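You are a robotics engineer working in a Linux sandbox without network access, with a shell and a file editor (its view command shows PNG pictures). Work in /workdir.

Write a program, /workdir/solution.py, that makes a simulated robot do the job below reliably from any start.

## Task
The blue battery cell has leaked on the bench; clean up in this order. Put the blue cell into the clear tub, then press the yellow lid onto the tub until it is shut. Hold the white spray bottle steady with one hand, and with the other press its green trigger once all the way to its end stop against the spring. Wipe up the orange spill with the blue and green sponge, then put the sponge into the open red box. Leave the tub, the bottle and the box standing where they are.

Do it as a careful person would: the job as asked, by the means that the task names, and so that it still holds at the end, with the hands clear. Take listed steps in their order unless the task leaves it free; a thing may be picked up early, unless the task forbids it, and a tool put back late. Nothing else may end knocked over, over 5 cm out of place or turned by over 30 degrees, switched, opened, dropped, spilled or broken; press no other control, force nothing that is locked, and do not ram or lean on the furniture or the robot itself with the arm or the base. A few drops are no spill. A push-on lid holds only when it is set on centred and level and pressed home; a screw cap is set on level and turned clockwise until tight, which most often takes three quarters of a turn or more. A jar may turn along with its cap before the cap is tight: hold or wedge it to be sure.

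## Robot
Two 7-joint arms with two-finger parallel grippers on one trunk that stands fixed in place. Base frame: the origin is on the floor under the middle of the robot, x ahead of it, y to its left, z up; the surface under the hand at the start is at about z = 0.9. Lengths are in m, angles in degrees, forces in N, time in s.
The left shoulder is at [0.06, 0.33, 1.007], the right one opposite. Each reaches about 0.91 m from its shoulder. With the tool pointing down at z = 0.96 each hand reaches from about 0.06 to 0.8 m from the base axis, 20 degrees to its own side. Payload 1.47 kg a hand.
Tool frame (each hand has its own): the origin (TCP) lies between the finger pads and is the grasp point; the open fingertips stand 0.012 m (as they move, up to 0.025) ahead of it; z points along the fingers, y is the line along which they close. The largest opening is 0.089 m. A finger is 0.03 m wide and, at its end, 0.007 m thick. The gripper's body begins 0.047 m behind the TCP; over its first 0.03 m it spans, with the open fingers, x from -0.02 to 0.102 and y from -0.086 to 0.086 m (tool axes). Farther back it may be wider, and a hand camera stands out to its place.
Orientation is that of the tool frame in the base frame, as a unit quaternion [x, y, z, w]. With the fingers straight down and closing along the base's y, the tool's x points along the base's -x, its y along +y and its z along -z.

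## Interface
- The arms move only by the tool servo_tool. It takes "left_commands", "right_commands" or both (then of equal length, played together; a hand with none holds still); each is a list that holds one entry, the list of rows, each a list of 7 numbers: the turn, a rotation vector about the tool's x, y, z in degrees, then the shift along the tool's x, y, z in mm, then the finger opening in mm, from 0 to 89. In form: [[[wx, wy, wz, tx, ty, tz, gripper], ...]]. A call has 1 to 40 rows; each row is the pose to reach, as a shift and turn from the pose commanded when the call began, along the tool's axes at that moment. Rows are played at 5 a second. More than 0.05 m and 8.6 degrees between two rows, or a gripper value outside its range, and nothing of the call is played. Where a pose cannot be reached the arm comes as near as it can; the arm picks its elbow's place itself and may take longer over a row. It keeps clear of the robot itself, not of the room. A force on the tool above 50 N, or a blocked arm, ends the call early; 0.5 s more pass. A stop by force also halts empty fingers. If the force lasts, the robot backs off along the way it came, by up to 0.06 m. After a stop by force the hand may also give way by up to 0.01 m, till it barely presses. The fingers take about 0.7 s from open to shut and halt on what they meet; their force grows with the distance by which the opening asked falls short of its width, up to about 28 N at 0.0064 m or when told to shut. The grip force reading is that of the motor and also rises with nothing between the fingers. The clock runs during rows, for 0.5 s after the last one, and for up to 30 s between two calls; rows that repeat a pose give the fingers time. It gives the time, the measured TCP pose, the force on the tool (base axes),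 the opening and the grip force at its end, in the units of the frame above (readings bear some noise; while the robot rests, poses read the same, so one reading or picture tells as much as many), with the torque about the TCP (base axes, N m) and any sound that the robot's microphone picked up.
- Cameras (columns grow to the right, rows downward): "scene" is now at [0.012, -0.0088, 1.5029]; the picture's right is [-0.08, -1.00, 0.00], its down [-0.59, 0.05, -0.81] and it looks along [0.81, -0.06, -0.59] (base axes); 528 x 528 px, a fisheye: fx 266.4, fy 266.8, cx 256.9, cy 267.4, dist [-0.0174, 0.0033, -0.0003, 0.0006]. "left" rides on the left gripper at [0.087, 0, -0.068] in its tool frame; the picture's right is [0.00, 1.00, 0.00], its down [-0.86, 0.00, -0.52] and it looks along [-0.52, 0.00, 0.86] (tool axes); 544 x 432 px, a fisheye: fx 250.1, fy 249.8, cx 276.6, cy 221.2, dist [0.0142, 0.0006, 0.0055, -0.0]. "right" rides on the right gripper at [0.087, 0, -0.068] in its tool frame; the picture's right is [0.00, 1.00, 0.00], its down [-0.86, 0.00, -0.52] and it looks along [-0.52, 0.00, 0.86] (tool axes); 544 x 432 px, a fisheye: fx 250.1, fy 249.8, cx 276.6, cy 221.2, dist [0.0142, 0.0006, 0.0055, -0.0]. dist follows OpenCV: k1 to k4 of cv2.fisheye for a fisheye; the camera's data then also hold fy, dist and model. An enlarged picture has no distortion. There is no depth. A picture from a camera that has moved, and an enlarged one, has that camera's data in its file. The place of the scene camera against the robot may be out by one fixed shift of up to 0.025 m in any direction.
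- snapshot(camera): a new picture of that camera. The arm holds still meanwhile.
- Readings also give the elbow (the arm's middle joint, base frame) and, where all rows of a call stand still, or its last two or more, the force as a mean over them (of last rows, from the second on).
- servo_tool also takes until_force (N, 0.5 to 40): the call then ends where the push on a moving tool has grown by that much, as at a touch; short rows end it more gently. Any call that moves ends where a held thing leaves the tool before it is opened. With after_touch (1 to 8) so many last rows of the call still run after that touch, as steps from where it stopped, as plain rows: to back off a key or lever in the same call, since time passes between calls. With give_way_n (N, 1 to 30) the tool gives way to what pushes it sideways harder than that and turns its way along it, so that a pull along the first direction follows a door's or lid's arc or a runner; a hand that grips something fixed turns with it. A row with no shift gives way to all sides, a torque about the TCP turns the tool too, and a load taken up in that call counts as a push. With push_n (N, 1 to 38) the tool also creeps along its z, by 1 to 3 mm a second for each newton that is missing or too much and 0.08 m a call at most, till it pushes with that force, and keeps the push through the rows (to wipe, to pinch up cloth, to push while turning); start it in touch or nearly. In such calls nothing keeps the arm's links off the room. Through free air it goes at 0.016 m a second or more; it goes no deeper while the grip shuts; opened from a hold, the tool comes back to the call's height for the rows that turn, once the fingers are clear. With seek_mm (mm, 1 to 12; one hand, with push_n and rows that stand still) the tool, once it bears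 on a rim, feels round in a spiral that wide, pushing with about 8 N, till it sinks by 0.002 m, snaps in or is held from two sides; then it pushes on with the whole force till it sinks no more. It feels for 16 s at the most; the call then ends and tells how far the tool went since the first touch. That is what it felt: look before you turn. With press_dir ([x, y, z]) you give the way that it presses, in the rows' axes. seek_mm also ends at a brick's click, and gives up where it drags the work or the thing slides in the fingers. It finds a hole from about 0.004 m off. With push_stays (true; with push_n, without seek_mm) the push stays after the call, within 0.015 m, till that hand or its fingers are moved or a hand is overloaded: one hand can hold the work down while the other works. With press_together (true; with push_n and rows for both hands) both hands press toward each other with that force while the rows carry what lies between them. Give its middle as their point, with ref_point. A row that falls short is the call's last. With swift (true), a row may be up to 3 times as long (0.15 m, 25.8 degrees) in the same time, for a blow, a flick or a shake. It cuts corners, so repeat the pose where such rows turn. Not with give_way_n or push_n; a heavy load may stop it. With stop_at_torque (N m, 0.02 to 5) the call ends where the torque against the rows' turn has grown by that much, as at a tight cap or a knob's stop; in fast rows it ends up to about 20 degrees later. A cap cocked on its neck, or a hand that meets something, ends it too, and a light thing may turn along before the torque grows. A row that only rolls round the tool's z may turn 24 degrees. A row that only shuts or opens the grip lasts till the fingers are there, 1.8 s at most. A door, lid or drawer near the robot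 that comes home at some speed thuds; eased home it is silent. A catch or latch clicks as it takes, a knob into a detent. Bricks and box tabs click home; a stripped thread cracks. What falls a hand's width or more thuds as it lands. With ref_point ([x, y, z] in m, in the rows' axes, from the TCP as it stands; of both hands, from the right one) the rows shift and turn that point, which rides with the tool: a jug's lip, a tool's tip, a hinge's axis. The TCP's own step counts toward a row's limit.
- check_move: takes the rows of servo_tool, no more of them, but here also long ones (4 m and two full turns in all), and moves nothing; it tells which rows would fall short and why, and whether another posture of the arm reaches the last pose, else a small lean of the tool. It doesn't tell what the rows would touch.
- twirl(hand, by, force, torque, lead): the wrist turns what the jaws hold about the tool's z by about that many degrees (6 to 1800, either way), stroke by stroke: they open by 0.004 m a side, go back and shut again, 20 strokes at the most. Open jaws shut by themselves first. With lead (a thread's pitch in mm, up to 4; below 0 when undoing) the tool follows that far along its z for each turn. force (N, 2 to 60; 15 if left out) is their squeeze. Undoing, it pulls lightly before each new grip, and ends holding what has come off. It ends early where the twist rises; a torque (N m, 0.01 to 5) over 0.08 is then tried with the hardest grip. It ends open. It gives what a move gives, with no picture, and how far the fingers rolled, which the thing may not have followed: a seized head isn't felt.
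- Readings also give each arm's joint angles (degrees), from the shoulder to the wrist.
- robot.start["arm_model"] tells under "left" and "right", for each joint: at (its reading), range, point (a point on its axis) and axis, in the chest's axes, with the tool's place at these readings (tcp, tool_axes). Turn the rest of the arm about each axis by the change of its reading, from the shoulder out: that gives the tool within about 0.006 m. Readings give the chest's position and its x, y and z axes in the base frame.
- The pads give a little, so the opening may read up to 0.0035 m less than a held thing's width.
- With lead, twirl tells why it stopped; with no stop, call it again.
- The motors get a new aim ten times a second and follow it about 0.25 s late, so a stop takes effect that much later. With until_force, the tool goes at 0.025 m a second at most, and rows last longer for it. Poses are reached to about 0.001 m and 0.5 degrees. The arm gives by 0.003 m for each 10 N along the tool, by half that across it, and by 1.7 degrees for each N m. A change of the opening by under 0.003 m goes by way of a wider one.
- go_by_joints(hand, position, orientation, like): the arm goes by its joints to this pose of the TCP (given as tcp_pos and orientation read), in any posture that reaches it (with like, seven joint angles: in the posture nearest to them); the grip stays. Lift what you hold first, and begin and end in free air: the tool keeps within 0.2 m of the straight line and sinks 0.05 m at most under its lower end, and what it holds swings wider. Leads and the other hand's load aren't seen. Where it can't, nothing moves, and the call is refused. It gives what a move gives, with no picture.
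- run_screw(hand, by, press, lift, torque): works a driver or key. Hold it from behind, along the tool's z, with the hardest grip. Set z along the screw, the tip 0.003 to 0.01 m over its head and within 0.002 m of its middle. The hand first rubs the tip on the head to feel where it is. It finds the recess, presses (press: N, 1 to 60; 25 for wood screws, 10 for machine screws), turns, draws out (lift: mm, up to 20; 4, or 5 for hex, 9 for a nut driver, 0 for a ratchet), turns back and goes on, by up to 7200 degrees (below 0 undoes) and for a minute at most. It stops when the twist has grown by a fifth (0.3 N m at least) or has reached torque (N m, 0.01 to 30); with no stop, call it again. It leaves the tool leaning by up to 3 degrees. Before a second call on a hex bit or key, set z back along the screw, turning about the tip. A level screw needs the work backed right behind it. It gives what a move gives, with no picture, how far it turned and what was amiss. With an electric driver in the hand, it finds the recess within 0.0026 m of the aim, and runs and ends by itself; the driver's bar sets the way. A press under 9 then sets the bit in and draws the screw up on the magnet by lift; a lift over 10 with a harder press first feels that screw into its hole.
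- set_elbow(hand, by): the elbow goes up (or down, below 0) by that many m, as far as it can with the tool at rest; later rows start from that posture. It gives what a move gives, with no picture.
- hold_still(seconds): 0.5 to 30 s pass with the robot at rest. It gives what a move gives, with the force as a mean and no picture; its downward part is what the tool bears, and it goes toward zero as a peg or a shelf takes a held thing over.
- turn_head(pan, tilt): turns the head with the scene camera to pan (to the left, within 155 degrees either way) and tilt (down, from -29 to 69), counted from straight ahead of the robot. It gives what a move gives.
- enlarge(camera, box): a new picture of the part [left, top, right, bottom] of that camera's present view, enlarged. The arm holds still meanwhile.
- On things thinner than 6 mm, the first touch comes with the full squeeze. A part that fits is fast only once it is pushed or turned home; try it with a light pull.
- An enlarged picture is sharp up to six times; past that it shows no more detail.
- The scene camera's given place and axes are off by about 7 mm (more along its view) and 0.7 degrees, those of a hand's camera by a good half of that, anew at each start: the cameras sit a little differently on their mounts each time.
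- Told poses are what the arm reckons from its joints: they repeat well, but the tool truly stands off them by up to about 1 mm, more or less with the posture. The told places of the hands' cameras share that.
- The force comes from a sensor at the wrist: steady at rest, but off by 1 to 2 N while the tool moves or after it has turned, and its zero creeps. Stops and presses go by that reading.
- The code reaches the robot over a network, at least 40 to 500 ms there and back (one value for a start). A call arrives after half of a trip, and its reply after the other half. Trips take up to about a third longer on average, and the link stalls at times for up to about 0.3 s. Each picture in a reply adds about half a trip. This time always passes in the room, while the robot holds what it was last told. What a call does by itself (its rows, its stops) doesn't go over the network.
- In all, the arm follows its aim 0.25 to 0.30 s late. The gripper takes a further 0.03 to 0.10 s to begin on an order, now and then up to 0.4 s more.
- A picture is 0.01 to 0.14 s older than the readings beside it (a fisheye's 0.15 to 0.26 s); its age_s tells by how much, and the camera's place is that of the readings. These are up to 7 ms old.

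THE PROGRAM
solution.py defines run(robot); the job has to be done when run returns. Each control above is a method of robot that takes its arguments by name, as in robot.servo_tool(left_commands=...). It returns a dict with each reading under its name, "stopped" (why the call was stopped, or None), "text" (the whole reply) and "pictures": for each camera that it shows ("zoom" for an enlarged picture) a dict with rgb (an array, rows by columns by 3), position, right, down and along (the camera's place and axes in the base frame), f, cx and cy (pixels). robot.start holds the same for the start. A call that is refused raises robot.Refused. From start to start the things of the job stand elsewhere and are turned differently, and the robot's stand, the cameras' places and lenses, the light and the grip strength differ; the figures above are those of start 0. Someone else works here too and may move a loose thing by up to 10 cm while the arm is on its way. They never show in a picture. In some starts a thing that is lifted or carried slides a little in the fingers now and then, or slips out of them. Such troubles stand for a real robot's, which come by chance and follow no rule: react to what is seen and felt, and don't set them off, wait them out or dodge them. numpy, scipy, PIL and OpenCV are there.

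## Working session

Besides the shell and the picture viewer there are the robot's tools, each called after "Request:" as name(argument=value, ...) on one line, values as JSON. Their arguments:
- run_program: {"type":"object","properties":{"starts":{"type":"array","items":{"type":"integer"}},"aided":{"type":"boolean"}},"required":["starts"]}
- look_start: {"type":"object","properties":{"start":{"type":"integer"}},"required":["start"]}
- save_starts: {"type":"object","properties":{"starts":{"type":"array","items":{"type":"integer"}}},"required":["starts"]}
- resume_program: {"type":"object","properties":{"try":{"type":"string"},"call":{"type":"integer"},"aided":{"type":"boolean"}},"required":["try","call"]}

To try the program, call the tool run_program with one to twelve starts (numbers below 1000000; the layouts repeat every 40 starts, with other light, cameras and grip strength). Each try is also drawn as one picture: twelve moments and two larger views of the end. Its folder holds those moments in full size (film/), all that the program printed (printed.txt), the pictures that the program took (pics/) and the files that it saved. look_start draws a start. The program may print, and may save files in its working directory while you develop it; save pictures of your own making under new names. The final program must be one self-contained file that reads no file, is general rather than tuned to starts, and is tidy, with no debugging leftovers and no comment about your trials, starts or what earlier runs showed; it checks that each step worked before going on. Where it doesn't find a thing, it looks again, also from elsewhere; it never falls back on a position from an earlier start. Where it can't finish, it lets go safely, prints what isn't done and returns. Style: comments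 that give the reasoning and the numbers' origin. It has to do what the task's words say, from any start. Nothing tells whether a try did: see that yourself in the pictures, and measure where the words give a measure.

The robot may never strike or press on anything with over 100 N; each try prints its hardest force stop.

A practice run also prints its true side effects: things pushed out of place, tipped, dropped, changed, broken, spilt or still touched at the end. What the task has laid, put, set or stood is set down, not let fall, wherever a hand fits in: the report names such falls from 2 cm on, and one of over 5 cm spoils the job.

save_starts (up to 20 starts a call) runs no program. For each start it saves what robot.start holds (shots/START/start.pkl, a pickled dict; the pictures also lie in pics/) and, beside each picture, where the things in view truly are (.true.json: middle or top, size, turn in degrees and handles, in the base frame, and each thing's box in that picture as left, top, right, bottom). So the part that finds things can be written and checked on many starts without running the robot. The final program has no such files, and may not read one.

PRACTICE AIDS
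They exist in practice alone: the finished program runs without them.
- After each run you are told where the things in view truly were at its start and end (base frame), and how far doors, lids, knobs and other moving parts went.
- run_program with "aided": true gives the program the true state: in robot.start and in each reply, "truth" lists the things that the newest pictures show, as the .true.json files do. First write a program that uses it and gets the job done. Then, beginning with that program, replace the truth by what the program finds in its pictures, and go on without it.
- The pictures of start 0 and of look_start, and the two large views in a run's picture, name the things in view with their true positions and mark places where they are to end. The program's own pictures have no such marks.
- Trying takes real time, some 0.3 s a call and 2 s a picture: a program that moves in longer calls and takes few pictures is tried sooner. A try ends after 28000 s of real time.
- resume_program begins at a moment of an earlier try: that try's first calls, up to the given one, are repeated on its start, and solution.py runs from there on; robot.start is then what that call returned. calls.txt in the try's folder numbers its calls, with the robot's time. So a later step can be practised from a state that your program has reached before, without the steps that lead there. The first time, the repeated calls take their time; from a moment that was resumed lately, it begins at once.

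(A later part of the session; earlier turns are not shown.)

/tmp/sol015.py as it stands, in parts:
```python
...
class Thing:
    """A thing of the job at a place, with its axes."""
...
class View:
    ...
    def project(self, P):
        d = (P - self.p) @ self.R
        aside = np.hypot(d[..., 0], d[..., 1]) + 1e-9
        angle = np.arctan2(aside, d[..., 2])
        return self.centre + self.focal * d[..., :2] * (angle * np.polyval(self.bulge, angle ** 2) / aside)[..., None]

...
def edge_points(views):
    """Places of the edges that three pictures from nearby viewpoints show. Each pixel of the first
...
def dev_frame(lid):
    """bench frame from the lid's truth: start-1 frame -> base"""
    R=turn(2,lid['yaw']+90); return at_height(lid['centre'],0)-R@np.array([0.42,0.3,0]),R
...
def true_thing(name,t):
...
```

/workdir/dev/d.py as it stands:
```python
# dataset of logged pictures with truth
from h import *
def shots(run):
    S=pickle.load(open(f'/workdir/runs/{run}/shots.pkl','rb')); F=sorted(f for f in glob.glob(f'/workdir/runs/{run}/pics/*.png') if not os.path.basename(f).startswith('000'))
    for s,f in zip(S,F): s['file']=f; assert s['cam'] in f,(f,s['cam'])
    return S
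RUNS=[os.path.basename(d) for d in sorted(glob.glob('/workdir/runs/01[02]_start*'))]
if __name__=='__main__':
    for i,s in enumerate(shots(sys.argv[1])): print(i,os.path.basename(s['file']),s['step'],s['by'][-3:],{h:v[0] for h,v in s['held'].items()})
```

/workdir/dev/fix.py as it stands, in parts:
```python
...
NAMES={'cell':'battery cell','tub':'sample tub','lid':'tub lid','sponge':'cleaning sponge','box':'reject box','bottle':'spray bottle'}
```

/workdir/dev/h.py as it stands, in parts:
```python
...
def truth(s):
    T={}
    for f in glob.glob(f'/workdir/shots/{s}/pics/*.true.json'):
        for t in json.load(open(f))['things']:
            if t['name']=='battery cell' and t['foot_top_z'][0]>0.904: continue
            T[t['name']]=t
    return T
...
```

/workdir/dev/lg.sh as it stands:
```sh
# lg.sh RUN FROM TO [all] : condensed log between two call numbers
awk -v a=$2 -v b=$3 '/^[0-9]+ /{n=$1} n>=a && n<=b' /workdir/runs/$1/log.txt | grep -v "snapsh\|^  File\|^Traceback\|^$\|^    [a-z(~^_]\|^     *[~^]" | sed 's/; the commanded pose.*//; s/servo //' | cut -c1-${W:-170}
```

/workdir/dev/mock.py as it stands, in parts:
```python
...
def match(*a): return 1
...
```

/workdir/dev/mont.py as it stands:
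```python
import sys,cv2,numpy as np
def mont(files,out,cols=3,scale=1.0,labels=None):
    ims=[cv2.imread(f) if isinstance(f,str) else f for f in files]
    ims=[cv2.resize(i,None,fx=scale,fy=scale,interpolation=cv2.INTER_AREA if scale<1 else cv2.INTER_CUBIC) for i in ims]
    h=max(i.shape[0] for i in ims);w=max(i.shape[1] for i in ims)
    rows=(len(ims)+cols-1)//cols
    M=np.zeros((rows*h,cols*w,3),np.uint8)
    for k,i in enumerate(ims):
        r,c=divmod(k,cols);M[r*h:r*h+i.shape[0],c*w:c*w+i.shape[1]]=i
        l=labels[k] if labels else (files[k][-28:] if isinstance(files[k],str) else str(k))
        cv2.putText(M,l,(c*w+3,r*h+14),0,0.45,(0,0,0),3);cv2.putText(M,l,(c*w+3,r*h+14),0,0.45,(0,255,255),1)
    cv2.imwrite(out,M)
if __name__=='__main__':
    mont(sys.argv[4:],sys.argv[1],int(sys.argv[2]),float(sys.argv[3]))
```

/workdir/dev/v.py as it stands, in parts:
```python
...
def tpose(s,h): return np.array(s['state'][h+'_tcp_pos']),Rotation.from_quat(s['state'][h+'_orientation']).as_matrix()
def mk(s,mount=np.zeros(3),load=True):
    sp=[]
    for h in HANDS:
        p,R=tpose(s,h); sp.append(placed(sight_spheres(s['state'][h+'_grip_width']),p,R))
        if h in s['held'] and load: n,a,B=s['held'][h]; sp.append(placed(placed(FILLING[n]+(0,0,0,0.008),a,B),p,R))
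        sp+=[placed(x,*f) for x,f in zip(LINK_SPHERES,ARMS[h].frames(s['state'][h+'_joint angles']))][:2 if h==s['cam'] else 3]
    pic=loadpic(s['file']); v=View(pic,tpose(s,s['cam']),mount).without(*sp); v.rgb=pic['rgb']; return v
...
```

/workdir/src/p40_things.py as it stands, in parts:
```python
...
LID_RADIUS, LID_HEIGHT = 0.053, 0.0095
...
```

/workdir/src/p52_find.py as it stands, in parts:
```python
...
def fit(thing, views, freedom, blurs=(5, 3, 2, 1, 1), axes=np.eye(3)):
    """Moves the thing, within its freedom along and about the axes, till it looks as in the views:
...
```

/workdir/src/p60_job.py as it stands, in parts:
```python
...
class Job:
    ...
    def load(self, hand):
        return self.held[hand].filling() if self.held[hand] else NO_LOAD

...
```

```bash
cd /workdir; sh dev/lg.sh 018_start29 300 420 | grep -v go_by | grep -v "^[0-9]* [lr] " | cut -c1-170 | tail -40; sh dev/lg.sh 018_start29 385 420 | cut -c1-170 | tail -30;  grep -h -A3 "w 0.04[34]" runs/018_start{6,7,8,10,20,21,28,35,37}/log.txt | grep -A3 "w 0.043" | cut -c1-150 | head -60
```

```text
      moved cleaning sponge [0.16, 0.495, 1.255] -> [0.234, 0.442, 1.261] tilt None yaw None 
      moved cleaning sponge [0.234, 0.442, 1.261] -> [0.235, 0.439, 1.26] tilt None yaw None 
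      moved cleaning sponge [0.235, 0.439, 1.26] -> [0.277, 0.348, 1.266] tilt None yaw None 
      moved cleaning sponge [0.277, 0.348, 1.265] -> [0.28, 0.314, 1.267] tilt None yaw None 
      moved cleaning sponge [0.281, 0.313, 1.267] -> [0.281, 0.379, 1.266] tilt None yaw None 
      moved cleaning sponge [0.281, 0.379, 1.266] -> [0.281, 0.384, 1.267] tilt None yaw None 
      moved cleaning sponge [0.281, 0.384, 1.267] -> [0.281, 0.382, 1.267] tilt None yaw None 
      moved cleaning sponge [0.281, 0.382, 1.267] -> [0.341, 0.35, 1.267] tilt None yaw None 
      moved cleaning sponge [0.341, 0.35, 1.267] -> [0.341, 0.348, 1.267] tilt None yaw None 
      moved cleaning sponge [0.341, 0.348, 1.267] -> [0.466, 0.456, 1.218] tilt None yaw None 
      moved cleaning sponge [0.467, 0.455, 1.218] -> [0.467, 0.522, 1.218] tilt None yaw None 
      moved cleaning sponge [0.467, 0.522, 1.218] -> [0.467, 0.524, 1.217] tilt None yaw None 
      moved cleaning sponge [0.467, 0.524, 1.217] -> [0.526, 0.491, 1.218] tilt None yaw None 
   note box [0.6709 0.0773 0.9   ] 124 up [0. 0. 1.] err [ 2.  0. -0.] 1
   find box [34, 43, 37, 40] 1.0 True q 0.84
   find sponge [34, 43, 37, 40] 1.0 False q 0.00
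      moved cleaning sponge [0.526, 0.49, 1.218] -> [0.647, 0.084, 1.033] tilt None yaw None 
      moved cleaning sponge [0.647, 0.084, 1.033] -> [0.65, 0.085, 1.032] tilt None yaw None 
   note box [0.6703 0.0789 0.9   ] 122 up [0. 0. 1.] err [ 1.  2. -0.] -1
   spot box 46 True q 0.83
      moved cleaning sponge [0.649, 0.085, 1.032] -> [0.664, 0.102, 0.998] tilt None yaw None 
   spot sponge 47 False q 0.16
      moved cleaning sponge [0.665, 0.103, 0.998] -> [0.672, 0.095, 0.951] tilt None yaw None 
   spot sponge 48 False q 0.41
   note sponge [0.6731 0.0447 0.933 ] -32 up [0. 1. 0.] err [  1. -50. -18.] -81
   find sponge [47, 48] 0.125 True q 0.73
   spot sponge 49 False q 0.00
   spot sponge 50 False q 0.69
   note sponge [0.6704 0.0938 0.948 ] -128 up [-1.  0.  0.] err [-2. -1. -3.] 4
   find sponge [49, 50] 0.125 True q 0.88
<run_path>.Trouble: the sponge is not where it was
   note box [0.67  0.076 0.9  ] 124 up [0. 0. 1.] err [ 1. -1. -0.] 1
   find box [51, 57, 54, 60] 1.0 True q 0.85
   find sponge [51, 57, 54, 60] 1.0 False q 0.49
   note box [0.6696 0.0794 0.9   ] 123 up [0. 0. 1.] err [ 1.  2. -0.] 0
   spot box 63 True q 0.91
== stand_clear cpu 119
387 l 864.4 [0.5886, 0.3246, 1.2761] F [-0.1, -0.5, 0.2] w 0.0445 0.1  
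388 go_by l 865.9 [0.5887, 0.3246, 1.2773] F [-0.1, -0.1, 0.1] w 0.0445 0.1 4.0 
391 l 870.2 [0.5892, 0.3953, 1.2773] F [-0.2, 0.2, 0.4] w 0.0445 0.1  
394 l 874.4 [0.6487, 0.3601, 1.2776] F [-0.1, -0.3, -0.1] w 0.0445 0.0  
397 r 884.2 [0.6786, -0.2299, 1.2722] F [-0.2, 0.8, 0.8] w 0.0889 0.1  
398 go_by r 885.9 [0.6773, -0.228, 1.2723] F [-0.2, 0.6, 1.0] w 0.0889 0.0 3.0 
401 r 889.9 [0.6779, -0.1598, 1.2717] F [-0.3, 0.6, 1.1] w 0.0889 0.1  
404 r 894.0 [0.738, -0.1937, 1.2714] F [-0.3, 0.4, 0.9] w 0.0889 0.0  
   note box [0.67  0.076 0.9  ] 124 up [0. 0. 1.] err [ 1. -1. -0.] 1
   find box [51, 57, 54, 60] 1.0 True q 0.85
   find sponge [51, 57, 54, 60] 1.0 False q 0.49
407 r 907.7 [0.2628, -0.4788, 1.3288] F [-1.8, 2.2, -1.9] w 0.0889 0.1  
408 go_by r 909.3 [0.2627, -0.48, 1.3291] F [-1.8, 2.4, -1.8] w 0.0889 0.1 0.0 
409 r 911.2 [0.1604, -0.4998, 1.3193] F [-2.0, 3.2, -2.3] w 0.0889 0.0  
410 l 915.3 [0.6387, 0.1248, 1.086] F [-0.2, -0.1, 0.0] w 0.0445 0.0  
411 go_by l 916.6 [0.64, 0.1245, 1.0867] F [0.0, 0.5, 0.1] w 0.0445 0.0 0.0 
   note box [0.6696 0.0794 0.9   ] 123 up [0. 0. 1.] err [ 1.  2. -0.] 0
   spot box 63 True q 0.91
== stand_clear cpu 119
414 l 922.8 [0.4247, 0.4996, 1.2575] F [0.1, 0.0, 0.4] w 0.0445 0.0  
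415 go_by l 924.3 [0.4251, 0.4993, 1.2566] F [-0.5, 0.1, 0.1] w 0.0445 0.0 3.0 
416 l 926.6 [0.2692, 0.531, 1.2994] F [-0.4, 0.3, -0.1] w 0.0445 0.0  
417 go_by l 928.2 [0.2703, 0.531, 1.2993] F [0.0, 0.4, 0.1] w 0.0445 0.0 1.0 
418 l 930.0 [0.1794, 0.51, 1.317] F [-0.3, 0.0, 0.1] w 0.0445 0.0  
419 go_by l 931.5 [0.1797, 0.5097, 1.3167] F [-0.2, -0.3, 0.6] w 0.0445 0.0 1.0 
420 l 932.8 [0.16, 0.4999, 1.3203] F [0.2, 0.0, 0.0] w 0.0445 0.0  
519 servo r 1050.4 [0.5882, -0.4321, 0.9862] F [-0.2, -0.2, 0.0] w 0.0439 0.1  
      moved cleaning sponge [0.615, -0.411, 0.946] -> [0.612, -0.417, 0.948] tilt None yaw None 
   note sponge [ 0.6122 -0.4127  0.9453] 39 up [-0.8 -0.   0.6] err [ 0.  4. -3.] 7
520 servo r 1052.1 [0.5891, -0.4323, 1.0617] F [0.0, 0.0, -0.1] w 0.0439 0.0  
      moved cleaning sponge [0.612, -0.417, 0.948] -> [0.588, -0.432, 0.92] tilt None yaw None 
521 servo r 1057.4 [0.5479, -0.4564, 1.0855] F [-0.2, 0.2, -0.6] w 0.0439 0.0  
522 go_by r 1058.6 [0.547, -0.4566, 1.0857] F [-0.1, 0.0, -0.6] w 0.0439 0.0 4.0 
524 snapshot {'camera': 'right'} 77
   note box [ 0.5971 -0.4246  0.9   ] -138 up [0. 0. 1.] err [ 2. -1. -0.] 0
   spot box 77 True q 0.85
--
525 servo r 1068.1 [0.3086, -0.6071, 1.1834] F [1.1, 0.7, 0.3] w 0.0439 0.0  
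526 go_by r 1069.3 [0.3078, -0.6071, 1.1833] F [1.2, -0.1, 0.8] w 0.0439 0.1 1.0 
527 servo r 1071.9 [0.1984, -0.5364, 1.2925] F [1.4, 0.4, 1.4] w 0.0439 0.0  
528 go_by r 1073.2 [0.1991, -0.5379, 1.2918] F [1.3, -0.2, 1.4] w 0.0439 0.1 2.0 
529 servo r 1074.4 [0.1596, -0.4989, 1.32] F [1.8, -0.2, 2.0] w 0.0439 0.1  
--
279 servo l 554.8 [0.5297, 0.5981, 0.9798] F [0.1, -0.1, 0.0] w 0.0437 0.0  
      moved cleaning sponge [0.546, 0.561, 0.944] -> [0.545, 0.563, 0.943] tilt None yaw None 
   note sponge [0.5435 0.5656 0.9441] 113 up [ 0.7  0.  -0.7] err [-1.  3.  1.] -4
280 servo l 556.6 [0.5298, 0.5985, 1.0538] F [-0.1, 0.0, -0.2] w 0.0437 0.1  
      moved cleaning sponge [0.545, 0.563, 0.943] -> [0.541, 0.579, 0.92] tilt None yaw None 
281 servo l 561.2 [0.5067, 0.6313, 1.0855] F [0.2, -0.3, 0.4] w 0.0437 0.1  
282 go_by l 562.3 [0.5067, 0.6319, 1.0868] F [0.3, -0.6, 0.6] w 0.0437 0.0 2.0 
284 snapshot {'camera': 'left'} 33
   note box [0.5347 0.5802 0.9   ] 115 up [0. 0. 1.] err [ 1. -1. -0.] -1
   spot box 33 True q 0.89
--
285 servo l 567.8 [0.159, 0.4998, 1.3187] F [0.3, -1.0, 0.6] w 0.0437 0.0  
--
346 servo r 638.5 [0.6302, 0.1378, 0.981] F [-0.2, -0.3, 0.2] w 0.0437 0.0  
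      moved cleaning sponge [0.663, 0.132, 0.945] -> [0.657, 0.133, 0.947] tilt None yaw None 
   note sponge [0.6623 0.1324 0.9437] 170 up [ 0.8  0.  -0.6] err [ 5. -1. -3.] 3
347 servo r 640.2 [0.6301, 0.1376, 1.0615] F [-0.1, -0.3, 0.1] w 0.0437 0.0  
      moved cleaning sponge [0.657, 0.133, 0.947] -> [0.632, 0.139, 0.92] tilt None yaw None 
348 servo r 644.1 [0.5826, 0.1374, 1.087] F [-0.5, 0.1, 1.0] w 0.0437 0.1  
350 snapshot {'camera': 'right'} 37
   note box [0.6432 0.1371 0.9   ] 169 up [0. 0. 1.] err [1. 1. 0.] 1
   spot box 37 True q 0.85
--
351 servo r 653.9 [0.1601, -0.4994, 1.32] F [-0.4, -0.6, -0.1] w 0.0437 0.0  
352 go_by r 655.0 [0.1597, -0.5, 1.3198] F [-1.1, -0.4, 0.1] w 0.0437 0.0 2.0 
--
285 servo l 631.1 [0.7724, 0.1342, 0.9678] F [0.0, 0.0, -0.1] w 0.0439 0.1  
      moved cleaning sponge [0.778, 0.09, 0.946] -> [0.775, 0.105, 0.936] tilt None yaw None 
   note sponge [0.7819 0.0906 0.9451] -79 up [-0.4  0.9 -0. ] err [  7. -14.   9.] 4
286 servo l 633.0 [0.773, 0.1341, 1.0474] F [0.1, 0.0, -0.5] w 0.0439 0.0  
287 servo l 635.0 [0.772, 0.1339, 1.1071] F [0.0, -0.1, 0.0] w 0.0439 0.0  
288 servo l 638.7 [0.7242, 0.1226, 1.0858] F [0.4, 0.2, -0.3] w 0.0439 0.1  
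290 snapshot {'camera': 'left'} 35
   note box [0.7743 0.0916 0.9   ] -97 up [0. 0. 1.] err [-1. -2.  0.] 1
   spot box 35 True q 0.88
--
291 servo l 645.0 [0.2655, 0.3971, 1.3526] F [0.8, 0.0, -0.1] w 0.0439 0.1  
292 go_by l 646.5 [0.2667, 0.3976, 1.3546] F [0.4, 0.4, 0.1] w 0.0439 0.1 1.0 
293 servo l 648.3 [0.16, 0.4995, 1.3193] F [0.5, -0.4, -0.3] w 0.0439 0.1  
--
280 servo r 564.0 [0.8777, -0.072, 0.9736] F [0.1, 0.2, -0.2] w 0.0444 0.1  
      moved cleaning sponge [0.915, -0.045, 0.947] -> [0.896, -0.055, 0.936] tilt None yaw None 
--
```

```bash
cd /workdir/dev; export OMP_NUM_THREADS=1 OPENBLAS_NUM_THREADS=1; python3 - <<'E'
from v import *
S=shots('018_start29')
ims=[]
for i in (31,32,33,34,len(S)-2,len(S)-1):
    v=mk(S[i]); ims+= [v.rgb[...,::-1].copy()]
mont(ims,'/tmp/m.png',3,1)
S=shots('018_start21')
for i in (19,23,32,36):
    v=mk(S[i]); t=true_thing('lid',S[i]['truth']['tub lid']); px=v.project(t.p+np.array([[0,0,0],[.03,0,0],[-.03,0,0],[0,.03,0],[0,-.03,0],[0,.07,0]])).astype(int); print(v.rgb[px[:,1],px[:,0]].tolist())
E
```

```text
[[255, 255, 247], [255, 255, 247], [249, 251, 241], [255, 255, 255], [254, 255, 229], [253, 253, 255]]
[[255, 255, 254], [255, 255, 255], [255, 255, 233], [253, 252, 254], [252, 253, 241], [255, 254, 255]]
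[[250, 252, 250], [255, 255, 255], [255, 255, 248], [255, 255, 255], [255, 255, 236], [255, 255, 255]]
[[255, 255, 255], [255, 255, 242], [255, 255, 255], [255, 254, 255], [255, 255, 255], [251, 255, 255]]
```

View /tmp/m.png

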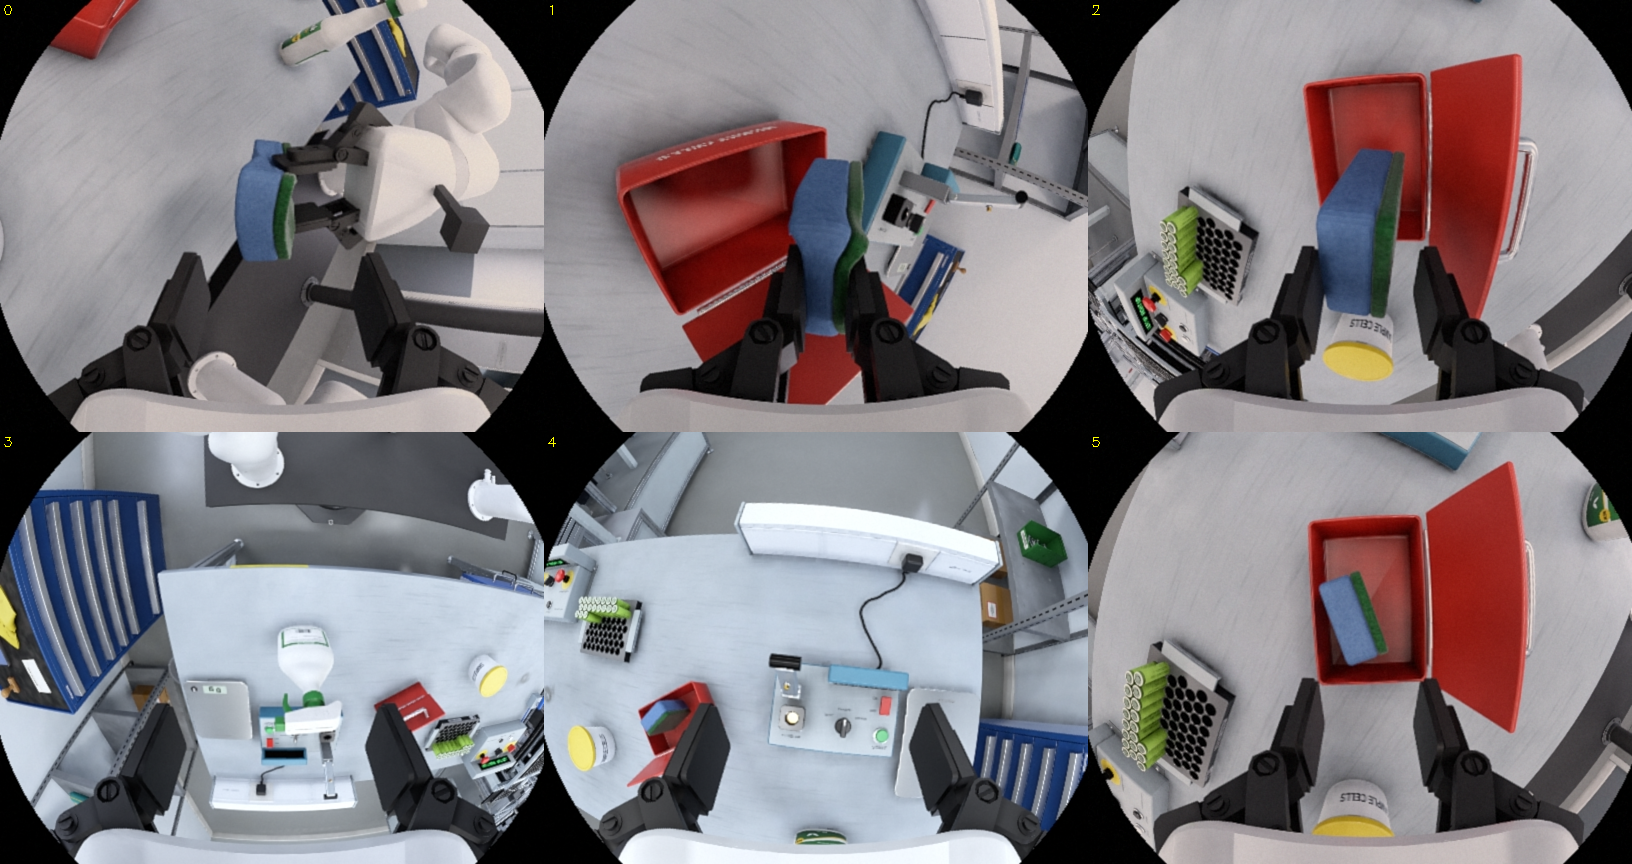

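```bash
cd /workdir; sh dev/lg.sh 018_start6 112 150 | grep -v go_by | cut -c1-170; for r in runs/01[458]_start*; do echo $r $(grep -h "heard: snap" $r/log.txt | cut -c1-100); done; grep -h "meet the other\|would meet" runs/01[4-8]_start*/log.txt | sed 's/.*\(row [0-9]*: the arm[^)]*\).*/\1/' | sed 's/row [0-9]*//' | sort | uniq -c; grep -c "would meet" runs/01[4-8]_start*/log.txt | grep -v ":0"
```

```text
113 l 229.2 [0.7148, -0.1595, 1.0428] F [1.0, 0.8, 0.8] w 0.0095 27.7  
      moved tub lid [0.782, -0.062, 1.434] -> [0.751, -0.216, 1.029] tilt 11 yaw -169.0 
      moved tub lid [0.751, -0.216, 1.029] -> [0.752, -0.215, 1.028] tilt 11 yaw -169.0 
   note tub [ 0.7421 -0.2     0.9   ] 0 up [0. 0. 1.] err [2. 1. 0.] 0
   find tub [20] 0.02 True q 0.35
117 l 233.6 [0.7171, -0.1547, 1.0419] F [1.0, 0.4, 0.5] w 0.0095 28.4  
      moved tub lid [0.752, -0.214, 1.028] -> [0.753, -0.211, 1.028] tilt 11 yaw -169.0 
118 l 236.3 [0.7159, -0.1546, 1.0181] F [0.1, -0.1, 0.1] w 0.0095 28.0  
      moved tub lid [0.753, -0.211, 1.028] -> [0.752, -0.211, 1.004] tilt 11 yaw -169.0 
119 l 238.6 [0.7163, -0.1548, 1.0031] F [0.4, 0.0, 0.8] w 0.0095 28.2  stopped in row 9 (left hand): the force on the tool changed by as much as was asked
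      moved tub lid [0.752, -0.211, 1.004] -> [0.752, -0.211, 0.989] tilt 12 yaw -169.0 
120 l 239.5 [0.7156, -0.1558, 1.0036] F [0.1, 0.0, 0.0] w 0.0095 27.8  
121 l 241.7 [0.7068, -0.1397, 1.0078] F [-0.2, 0.0, -0.1] w 0.0095 28.3  
      moved battery cell [0.743, -0.202, 0.936] -> [0.741, -0.195, 0.936] tilt 0 yaw -158.0 
      moved sample tub [0.74, -0.201, 0.941] -> [0.739, -0.195, 0.941] tilt 0 yaw 68.0 
      moved tub lid [0.752, -0.212, 0.989] -> [0.743, -0.196, 0.993] tilt 12 yaw -169.0 
122 l 242.8 [0.7067, -0.1399, 1.0081] F [0.1, -0.1, 0.0] w 0.0136 0.0  
      moved tub lid [0.743, -0.196, 0.993] -> [0.743, -0.196, 0.991] tilt 13 yaw -169.0 
   note lid [ 0.7382 -0.1947  0.9894] -60 up [-0.2 -0.   1. ] err [-5.  1. 19.] -60
123 l 243.8 [0.6886, -0.1072, 1.0156] F [-0.1, -0.2, -0.1] w 0.0136 0.1  
      moved tub lid [0.743, -0.196, 0.991] -> [0.741, -0.197, 0.985] tilt 5 yaw -168.0 
124 l 244.8 [0.6886, -0.1076, 1.0448] F [0.0, 0.1, 0.2] w 0.0136 0.0  
   note lid [ 0.7421 -0.2     0.9785] 0 up [0. 0. 1.] err [ 1. -3.  4.] 0
125 l 253.7 [0.1976, 0.4781, 1.3229] F [0.2, -0.4, -0.5] w 0.0136 0.1  
126 l 254.8 [0.1609, 0.5002, 1.3217] F [-0.4, 0.1, -0.3] w 0.0136 0.0  
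128 r 262.8 [0.6891, -0.1708, 1.1021] F [-1.5, 0.5, -1.3] w 0.0704 0.0  
   note lid [ 0.7412 -0.1975  0.9785] 0 up [0. 0. 1.] err [ 0. -0.  4.] 0
   spot lid 21 True q 0.99
131 r 265.6 [0.6889, -0.1719, 1.1024] F [-1.1, 0.5, -1.6] w 0.0 21.2  
132 r 267.3 [0.7466, -0.2004, 1.0721] F [-1.4, -0.1, -1.4] w 0.0 20.5  
   note lid [ 0.7413 -0.1977  0.9785] 0 up [0. 0. 1.] err [ 0. -1.  4.] 0
   spot lid 22 True q 0.98
135 r 269.6 [0.7465, -0.2003, 1.0723] F [-1.1, 0.4, -1.2] w 0.0 21.3  
136 r 272.0 [0.7463, -0.2004, 1.0318] F [-0.1, -0.1, 0.2] w 0.0 21.7  
137 r 274.5 [0.746, -0.2004, 1.0179] F [0.0, -0.4, 0.8] w 0.0 21.5  stopped in row 8 (right hand): the force on the tool changed by as much as was asked
138 r 277.6 [0.7469, -0.1996, 1.0164] F [-3.4, -2.1, 20.1] w 0.0 22.0  
      moved tub lid [0.741, -0.197, 0.985] -> [0.742, -0.196, 0.984] tilt 5 yaw -168.0 
139 r 279.0 [0.7464, -0.2, 1.0258] F [-0.1, 0.1, 0.1] w 0.0 20.3  
140 r 280.0 [0.7466, -0.2003, 1.0285] F [0.2, 0.0, 0.2] w 0.0 21.0  
141 r 282.1 [0.7469, -0.1998, 1.0176] F [-0.3, 0.1, 0.9] w 0.0 20.7  stopped in row 8 (right hand): the force on the tool changed by as much as was asked
142 r 283.2 [0.747, -0.1994, 1.0728] F [0.1, 0.0, -0.8] w 0.0 20.9  
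143 r 287.2 [0.712, -0.2625, 1.058] F [0.9, 0.2, 1.0] w 0.0 21.0  
146 r 297.3 [0.6586, -0.1554, 1.1026] F [0.2, 0.1, -0.2] w 0.0 21.5  
147 r 298.4 [0.6582, -0.1557, 1.0413] F [0.2, 0.2, 0.1] w 0.0 21.6  
   note lid [ 0.7435 -0.1979  0.9765] 0 up [0. 0. 1.] err [ 2. -2.  3.] 0
   find lid [23, 24] 0.125 True q 0.89
   find tub [23, 24] 0.05 False q 0.23
150 r 300.8 [0.6583, -0.1557, 1.0419] F [0.4, 0.0, 0.1] w 0.0 20.8  
runs/014_start1 119 servo l 201.6 [0.6118, 0.2755, 1.0097] F [-3.8, -1.0, 17.4] w 0.0 21.6 heard: snap
runs/014_start10 215 servo l 396.2 [0.4962, 0.1321, 1.0098] F [0.7, 0.1, 1.7] w 0.0 22.3 stopped in row 12 (left han
runs/014_start2 123 servo l 248.1 [0.5664, 0.2929, 1.0096] F [-4.7, 1.3, 19.7] w 0.0 18.2 heard: snap
runs/014_start3 116 servo l 182.3 [0.729, 0.3178, 1.0132] F [-2.0, 2.3, 17.0] w 0.0 22.1 heard: snap
runs/014_start4 119 servo l 191.7 [0.7265, 0.2306, 1.0137] F [-4.2, 0.2, 16.9] w 0.0 22.1 heard: snap
runs/014_start5 118 servo l 190.2 [0.6382, 0.4676, 1.0112] F [-0.2, -1.0, 21.7] w 0.0 15.9 heard: snap
runs/014_start7 119 servo l 192.3 [0.2429, 0.8716, 1.0095] F [-0.5, -3.5, 17.4] w 0.0 22.5 heard: snap
runs/014_start9 117 servo l 169.3 [0.6596, 0.3825, 1.0135] F [0.1, 0.0, -0.2] w 0.0 16.6 stopped in row 9 (left han
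runs/015_start1 119 servo l 196.6 [0.6121, 0.2706, 1.0098] F [-4.3, 0.7, 17.5] w 0.0 22.0 heard: snap
runs/015_start10
runs/015_start17 118 servo l 175.5 [0.6513, 0.2197, 1.0101] F [-3.2, -0.7, 19.3] w 0.0 18.1 heard: snap
runs/015_start25 189 servo l 330.5 [0.4791, 0.0446, 1.0103] F [-0.3, 0.5, 3.1] w 0.0 21.6 stopped in row 12 (left ha
runs/015_start3 117 servo l 180.3 [0.7242, 0.324, 1.0131] F [-3.3, 0.6, 15.8] w 0.0 21.8 heard: snap
runs/015_start36 181 servo l 334.7 [0.6004, 0.3678, 1.0099] F [-0.7, 0.2, 3.0] w 0.0 21.5 stopped in row 10 (left ha
runs/015_start4 119 servo l 186.7 [0.7244, 0.2304, 1.0137] F [-2.8, 0.3, 16.2] w 0.0 22.1 heard: snap
runs/015_start5 118 servo l 191.5 [0.6373, 0.4673, 1.0116] F [0.5, 0.3, 2.7] w 0.0 16.0 stopped in row 13 (left han
runs/018_start0 336 servo r 537.9 [0.6767, -0.3034, 1.0095] F [-3.1, -2.2, 19.1] w 0.0 22.1 heard: snap
runs/018_start10 148 servo l 286.7 [0.4963, 0.1277, 1.0096] F [-0.6, 0.0, 2.3] w 0.0 22.0 stopped in row 10 (left ha
runs/018_start20 176 servo l 311.5 [0.5959, 0.2793, 1.0111] F [-0.1, 0.0, 2.9] w 0.0 21.8 stopped in row 11 (left ha
runs/018_start21 220 servo r 410.2 [0.8048, -0.4322, 1.0258] F [0.0, -0.1, -0.1] w 0.0 22.5 heard: snap
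runs/018_start28 134 servo l 235.0 [0.5813, 0.3374, 1.0098] F [-4.8, 1.1, 18.5] w 0.0 22.0 heard: snap
runs/018_start29 126 servo l 265.8 [0.5436, 0.3306, 1.0112] F [-1.1, 0.0, 2.2] w 0.0 16.9 stopped in row 11 (left ha
runs/018_start31
runs/018_start35 134 servo l 230.9 [0.6623, 0.3052, 1.0097] F [-1.3, -2.4, 18.4] w 0.0 19.4 heard: snap
runs/018_start37 213 servo l 369.4 [0.5816, 0.4256, 1.0097] F [-4.5, 0.1, 18.5] w 0.0 21.2 heard: snap
runs/018_start6 169 servo r 332.8 [0.7403, -0.2085, 1.0132] F [-2.3, 0.2, 13.4] w 0.0 22.1 heard: snap
runs/018_start7 147 servo l 252.4 [0.2403, 0.8711, 1.0095] F [-0.1, -3.4, 17.6] w 0.0 21.8 heard: snap
runs/018_start8 142 servo l 213.7 [0.6068, 0.4694, 1.0097] F [-3.0, -1.9, 20.8] w 0.0 22.1 heard: snap
      1 : the arm would meet the other arm; short by 0.005 m and 1.0 degrees
      1 : the arm would meet the other arm; short by 0.011 m and 5.0 degrees
      1 : the arm would meet the other arm; short by 0.029 m and 0.0 degrees
runs/018_start6/log.txt:3
```

```bash
cd /workdir/dev; export OMP_NUM_THREADS=1 OPENBLAS_NUM_THREADS=1; cat > y2.py <<'E'
from v import *
for run in sorted(os.path.basename(d) for d in glob.glob('/workdir/runs/01[458]_start*')):
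    try: S=shots(run)
    except Exception as e: print(run,e); continue
    out=[]
    for i,s in enumerate(S):
        for h,(n,a,B) in s['held'].items():
            p,R=tpose(s,h); T=s['truth'][NAMES[n]]; c=np.array(T['centre'])
            mid=a+B@np.array([0,0,LID_HEIGHT/2 if n=='lid' else 0])
            e=1000*(R.T@(c-p)-mid)
            txt=f"{n[0]}{i}:{np.round(e).astype(int).tolist()}"
            if n=='lid' and s['cam']==h:
                v=mk(s,s['mount'],load=False); t=Thing(n,p+R@a,R@B); f=fit(t,[v],[0,2],axes=R); g=fit(t,[v],[0,1,2],axes=R)
                txt+=f" fit {np.round(1000*R.T@(f.p-t.p)).astype(int).tolist()} {np.round(1000*R.T@(g.p-t.p)).astype(int).tolist()} q {match(t,[v]):.2f} {match(f,[v]):.2f} {match(g,[v]):.2f}"
            if n!='sponge': out.append(txt)
    print(run,*out[:7])
E
python3 y2.py
```

```text
014_start1 c14:[-2, -1, 1] l20:[0, -2, 2] fit [5, 0, -24] [-1, -3, 6] q 0.77 0.82 0.95
014_start10 c38:[0, 0, 0] l44:[2, 1, 0] fit [-2, 0, 11] [-1, 1, 8] q 0.84 0.86 0.95
014_start2 c14:[0, 0, 0] l20:[1, -1, 1] fit [2, 0, -4] [0, -1, 5] q 0.82 0.83 0.88
014_start3 c14:[-2, -1, 0] l20:[1, 1, -2] fit [-3, 0, 18] [0, -1, 9] q 0.81 0.89 0.90
014_start4 c14:[-1, 1, -1] l20:[2, -1, 0] fit [0, 0, 9] [1, 0, 4] q 0.87 0.91 0.94
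014_start5 c14:[-1, 2, -1] l20:[-2, -2, -1] fit [-2, 0, 7] [-1, 0, 7] q 0.90 0.91 0.90
014_start7 c14:[-1, 0, 0] l20:[1, 1, -1] fit [-3, 0, 12] [-3, 0, 10] q 0.88 0.93 0.95
014_start9 c14:[1, 0, 0] l20:[0, -1, 2] fit [-7, 0, 14] [-3, -1, 8] q 0.79 0.81 0.91
015_start1 c14:[-1, 1, 1] l20:[0, -1, 2] fit [0, 0, 1] [-1, -2, 3] q 0.81 0.81 0.95
015_start10 c14:[0, 0, 0] l20:[2, 2, -1] fit [1, 0, 6] [1, 0, 5] q 0.94 0.96 0.96
015_start17 c14:[-2, 1, 0] l20:[1, 8, 2] fit [20, 0, -1] [20, 0, -4] q 0.82 0.92 0.92
015_start25 c14:[-1, 0, 0] c15:[-1, 0, 1] c16:[-1, 0, 0] c17:[-1, 0, 0] c18:[0, 0, 0] l24:[0, 0, -1] l25:[0, 0, -1]
015_start3 c14:[-1, 0, -1] l20:[-2, 0, 0] fit [-3, 0, 22] [1, -1, 4] q 0.72 0.84 0.86
015_start36 c14:[-1, 3, 0] l34:[1, 2, 0] fit [-1, 0, 12] [-1, 0, 8] q 0.86 0.88 0.89
015_start4 c14:[-2, 1, -1] l20:[2, -1, 0] fit [0, 0, 4] [1, 0, 3] q 0.92 0.93 0.93
015_start5 c14:[0, 1, 0] l20:[-2, -3, -1] fit [-2, 0, 5] [-3, -1, 7] q 0.86 0.86 0.92
018_start0 c16:[0, 1, 0] l54:[2, -3, 4] fit [0, 0, 8] [1, -2, 9] q 0.61 0.61 0.85
018_start10 c14:[-1, 0, 0] l20:[0, 0, -1] fit [-3, 0, 13] [-2, 1, 7] q 0.83 0.88 0.95
018_start20 c26:[0, 0, 1] l32:[1, 0, 2] fit [0, 0, 7] [0, 0, 11] q 0.91 0.92 0.94
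018_start21 c16:[-2, 0, -1] l31:[1, 1, 1] fit [-1, 0, 8] [-1, 0, 7] q 0.90 0.94 0.93
018_start28 c14:[0, -1, -1] l20:[0, 1, 2] fit [1, 0, 5] [0, 1, 5] q 0.87 0.89 0.89
018_start29 c14:[0, -1, 2] l20:[2, -3, 1] fit [-3, 0, 22] [-1, -1, 13] q 0.84 0.86 0.92
018_start31 c74:[0, -2, -1]
018_start35 c14:[-1, -2, 0] l20:[-1, -1, -1] fit [-2, 0, 5] [-4, -1, 13] q 0.87 0.88 0.90
018_start37 c29:[-2, 0, 2] l35:[0, -2, -2] fit [1, 0, -4] [1, 0, -1] q 0.87 0.87 0.89
018_start6 c14:[0, 0, -1] l20:[3, 1, 3] fit [0, 0, 20] [1, 0, 15] q 0.80 0.90 0.91
018_start7 c14:[-1, 0, 0] l20:[2, 0, 0] fit [-2, 0, 14] [0, 1, 9] q 0.81 0.84 0.95
018_start8 c14:[1, 1, 1] l20:[2, 0, 0] fit [-1, 0, 9] [-2, 0, 12] q 0.89 0.92 0.94
```

```bash
cd /workdir/dev; cat sv.py f1.py h.py | head -120
```

```text
# replay of the survey on logged pictures: python3 sv.py run...
from v import *
import traceback,v as VV
def err(t,T): return f"{np.round(1000*(t.p-T.p)[:2]).astype(int)}"+(f"{wrap(azimuth(t.R[:,0])-azimuth(T.R[:,0]),180 if t.name=='sponge' else 360):+.0f}" if t.name in('box','bottle','sponge') else '')
class Bot:
    def __init__(s,st): s.start=st
Rig.fingers=lambda *a:0
Q={}
_s=search
def search(name,views,prior):
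    r=_s(name,views,prior); Q[name]=r[1]; return r
_t=find_tub
def find_tub(*a):
    r=_t(*a); Q['tub']=r[1]; return r
VV.search=search; VV.find_tub=find_tub
def replay(r,first=0):
    S=shots(r)[first:first+12]; V=[mk(s) for s in S]
    VV.look_round=lambda job:{h:[v for v,s in zip(V,S) if s['cam']==h] for h in HANDS}
    job=Job(Bot(start(int(r.split('start')[1])%40))); note=''
    try: survey(job)
    except Trouble as e: note=str(e)
    return job,S,V,note
if __name__=='__main__':
  for r in sys.argv[1:]:
    t0=time.time(); job,S,V,note=replay(r); T=S[-1]['truth']
    print(r,*[f"{k} {err(t,true_thing(k,T[NAMES[k]])) if NAMES[k] in T else ''} q{Q[k]:.2f} |" for k,t in job.things.items()],note,{k:round(float(q),2) for k,q in Q.items() if k not in job.things} or '',f'{time.time()-t0:.0f}s',flush=True)
from sv import *
def hmap(job):
    F=job.plan.obstacles['fixtures'][0]; filled=F.field<1e-6
    return np.where(filled.any(-1),F.LOW[2]+0.01*filled.sum(-1),0.8)
def draw(job,extra=()):
    H=hmap(job); im=cv2.applyColorMap(np.clip((H-0.85)/0.5*255,0,255).astype(np.uint8),cv2.COLORMAP_JET); im[H<0.85]=255
    im=cv2.resize(im,None,fx=4,fy=4,interpolation=cv2.INTER_NEAREST)
    px=lambda p:(int((p[1]+1.3)*400),int((p[0]+0.3)*400))
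    b=job.bench; C=[b.p+b.R@[sx*b.half[0],sy*b.half[1],0] for sx,sy in((1,1),(1,-1),(-1,-1),(-1,1))]
    cv2.polylines(im,[np.array([px(c) for c in C])],True,(0,0,0),1)
    for k,t in job.things.items(): cv2.circle(im,px(t.p),10,(0,0,0),1)
    for a in ARMS.values(): cv2.circle(im,px(a.shoulder),28,(0,0,0),2)
    for p in extra: cv2.drawMarker(im,px(p),(255,0,255),0,14,2)
    return im[::-1,::-1].copy()
if __name__=='__main__':
    r=sys.argv[1]; job,S,V,note=replay(r)
    cv2.imwrite(f'/tmp/h_{r}.png',draw(job))
    pickle.dump(dict(H=hmap(job),field=job.plan.obstacles['fixtures'][0].field),open(f'/tmp/h_{r}.pkl','wb'))
    mont([S[i]['file'] for i in (0,3,6,9)],f'/tmp/p_{r}.png',2,1.0)
import numpy as np, cv2, pickle, json, glob, os, sys, time
from scipy.spatial.transform import Rotation
np.set_printoptions(precision=4,suppress=True,linewidth=170)
def start(s): return pickle.load(open(f'/workdir/shots/{s}/start.pkl','rb'))
def loadpic(f):
    p=json.load(open(f[:-4]+'.json')); p={k:(np.array(v) if isinstance(v,list) else v) for k,v in p.items()}; p['rgb']=cv2.imread(f)[...,::-1].copy(); return p
def truth(s):
    T={}
    for f in glob.glob(f'/workdir/shots/{s}/pics/*.true.json'):
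        for t in json.load(open(f))['things']:
            if t['name']=='battery cell' and t['foot_top_z'][0]>0.904: continue
            T[t['name']]=t
    return T
STARTS=[s for s in range(40) if s!=13]
```

```bash
cd /workdir/dev; export OMP_NUM_THREADS=1 OPENBLAS_NUM_THREADS=1; cat > f2.py <<'E'
from v import *
RR=sorted(os.path.basename(d) for d in glob.glob('/workdir/runs/01[458]_start*'))
def triples(r):
    S=shots(r)[:12]; mount={s['cam']:s['mount'] for s in shots(r)[12:]}
    V=[mk(s,mount.get(s['cam'],np.zeros(3))) for s in S]
    return S,[V[k:k+3] for k in (0,3,6,9)]
def frame(r):
    T=truth(int(r.split('start')[1])%40).get('tub lid') or shots(r)[11]['truth']['tub lid']
    return dev_frame(T)
if __name__=='__main__':
    out={}
    for r in RR:
        t0=time.time(); S,TT=triples(r); o,R=frame(r)
        out[r]=(np.vstack([edge_points(t)[0] for t in TT])-o)@R; print(r,len(out[r]),round(time.time()-t0,1),end='; ',flush=True)
    pickle.dump(out,open('/tmp/pts0.pkl','wb'))
E
python3 f2.py; python3 - <<'E'
import pickle,numpy as np,cv2
from scipy import ndimage
P=pickle.load(open('/tmp/pts0.pkl','rb'))
E=[np.arange(0.2,1.3,0.005),np.arange(-0.8,1.1,0.005),np.arange(0.912,1.4,0.005)]
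C=sum((ndimage.maximum_filter(np.histogramdd(p,E)[0]>0,3)).astype(np.uint8) for p in P.values())
f=C>=7
H=np.where(f.any(-1),0.912+0.005*(f.shape[2]-f[...,::-1].argmax(-1)),0.8)
im=cv2.applyColorMap(np.clip((H-0.9)/0.3*255,0,255).astype(np.uint8),cv2.COLORMAP_JET); im[H<0.85]=255
side=cv2.applyColorMap(np.clip(C.max(0).T[::-1]*9,0,255).astype(np.uint8),cv2.COLORMAP_JET)[:,::-1]
side2=cv2.applyColorMap(np.clip(C[:,100:150].max(1).T[::-1]*9,0,255).astype(np.uint8),cv2.COLORMAP_JET)
side2=np.pad(side2,((0,0),(0,side.shape[1]-side2.shape[1]),(0,0)))
cv2.imwrite('/tmp/m.png',cv2.resize(np.vstack([im[::-1,::-1],side,side2]),None,fx=3,fy=3,interpolation=0))
E
```

```text
014_start1 9092 3.4; 014_start10 10050 3.3; 014_start2 8108 3.3; 014_start3 8125 3.4; 014_start4 7649 3.3; 014_start5 8417 3.2; 014_start7 7486 3.2; 014_start9 7509 3.3; 015_start1 9088 3.2; 015_start10 10057 3.3; 015_start17 8927 3.3; 015_start25 7534 3.4; 015_start3 8189 3.5; 015_start36 7960 3.4; 015_start4 7622 3.4; 015_start5 8156 3.5; 018_start0 7755 3.5; 018_start10 10144 3.6; 018_start20 7124 3.9; Traceback (most recent call last):
  File "/workdir/dev/f2.py", line 13, in <module>
    t0=time.time(); S,TT=triples(r); o,R=frame(r)
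                                         ~~~~~^^^
  File "/workdir/dev/f2.py", line 8, in frame
    T=truth(int(r.split('start')[1])%40).get('tub lid') or shots(r)[11]['truth']['tub lid']
                                                           ~~~~~~~~~~~~~~~~~~~~~^^^^^^^^^^^
KeyError: 'tub lid'
Traceback (most recent call last):
  File "<stdin>", line 3, in <module>
FileNotFoundError: [Errno 2] No such file or directory: '/tmp/pts0.pkl'
```

View /tmp/m.png

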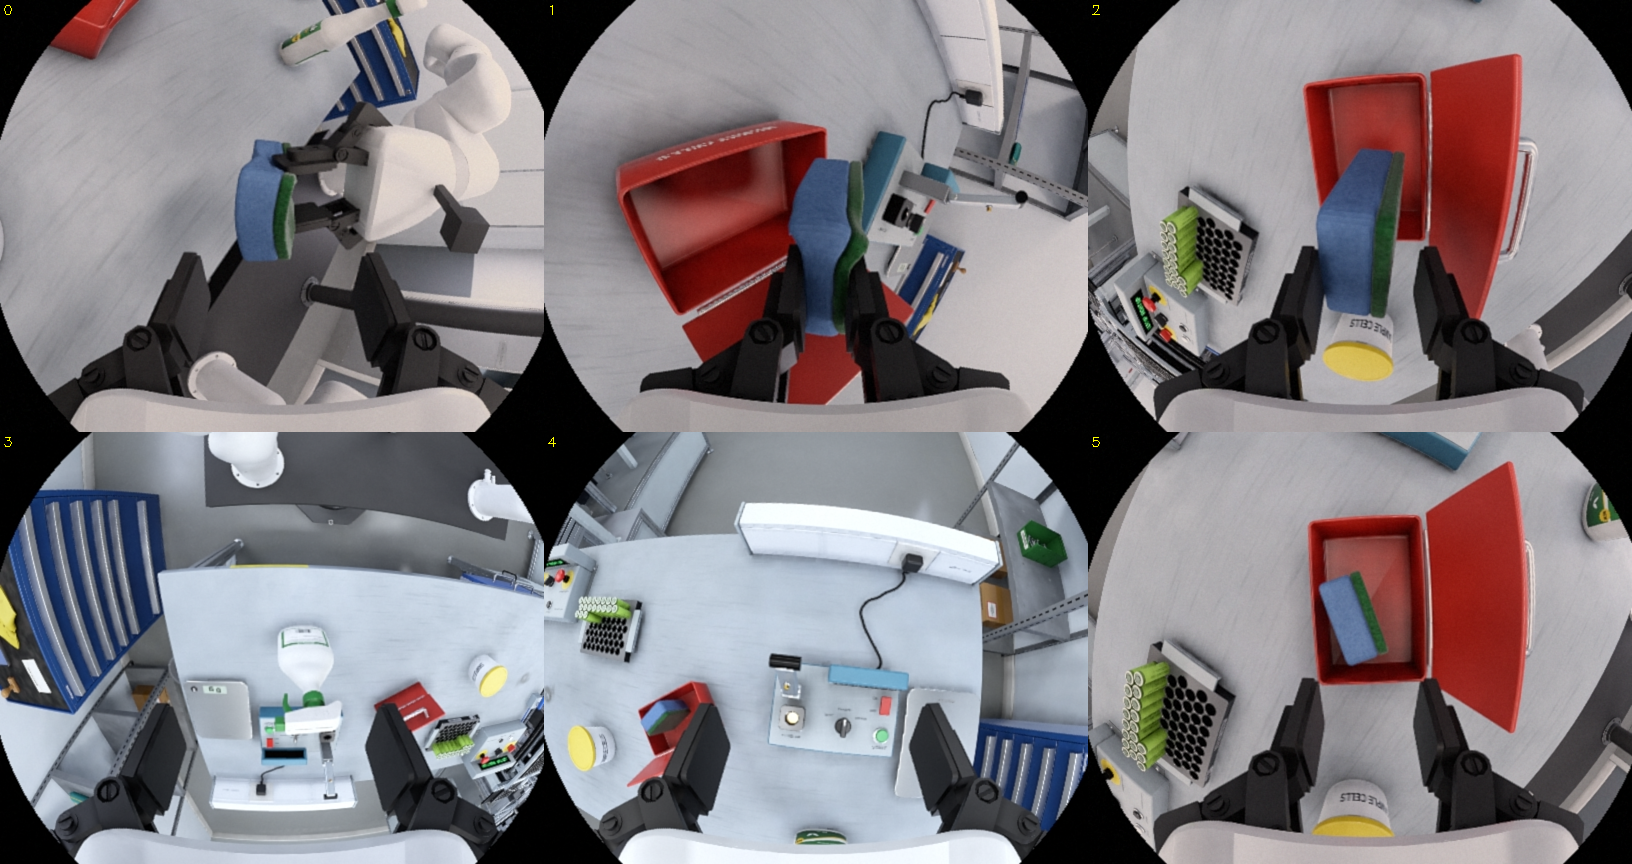

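```bash
cd /workdir/dev; export OMP_NUM_THREADS=1 OPENBLAS_NUM_THREADS=1; sed -i "s/or shots(r)\[11\]\['truth'\]\['tub lid'\]/or next(s['truth']['tub lid'] for s in shots(r) if 'tub lid' in s['truth'])/" f2.py; python3 f2.py; cat > f3.py <<'E'
import pickle,numpy as np,cv2,sys
from scipy import ndimage
P=pickle.load(open(sys.argv[1],'rb'))
E=[np.arange(0.2,1.3,0.005),np.arange(-0.8,1.1,0.005),np.arange(0.912,1.4,0.005)]
C=sum((ndimage.maximum_filter(np.histogramdd(p,E)[0]>0,3)).astype(np.uint8) for p in P.values())
f=C>=7
H=np.where(f.any(-1),0.912+0.005*(f.shape[2]-f[...,::-1].argmax(-1)),0.8)
im=cv2.applyColorMap(np.clip((H-0.9)/0.3*255,0,255).astype(np.uint8),cv2.COLORMAP_JET); im[H<0.85]=255
side=cv2.applyColorMap(np.clip(C.max(0).T[::-1].astype(int)*9,0,255).astype(np.uint8),cv2.COLORMAP_JET)[:,::-1]
side2=cv2.applyColorMap(np.clip(C[:,100:150].max(1).T[::-1].astype(int)*9,0,255).astype(np.uint8),cv2.COLORMAP_JET)
side2=np.pad(side2,((0,0),(0,side.shape[1]-side2.shape[1]),(0,0)))
cv2.imwrite('/tmp/m.png',cv2.resize(np.vstack([im[::-1,::-1],side,side2]),None,fx=3,fy=3,interpolation=0))
E
python3 f3.py /tmp/pts0.pkl
```

```text
014_start1 9092 3.7; 014_start10 10050 3.7; 014_start2 8108 3.6; 014_start3 8125 3.7; 014_start4 7649 3.3; 014_start5 8417 3.3; 014_start7 7486 3.4; 014_start9 7509 3.8; 015_start1 9088 3.4; 015_start10 10057 3.5; 015_start17 8927 3.5; 015_start25 7534 3.6; 015_start3 8189 3.3; 015_start36 7960 3.4; 015_start4 7622 3.4; 015_start5 8156 3.6; 018_start0 7755 3.5; 018_start10 10144 3.3; 018_start20 7124 3.6; 018_start21 6968 3.3; 018_start28 7310 3.8; 018_start29 8575 3.7; 018_start31 7040 3.6; 018_start35 8867 3.6; 018_start37 7537 3.4; 018_start6 5993 3.3; 018_start7 7259 3.4; 018_start8 6616 3.6; 
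```

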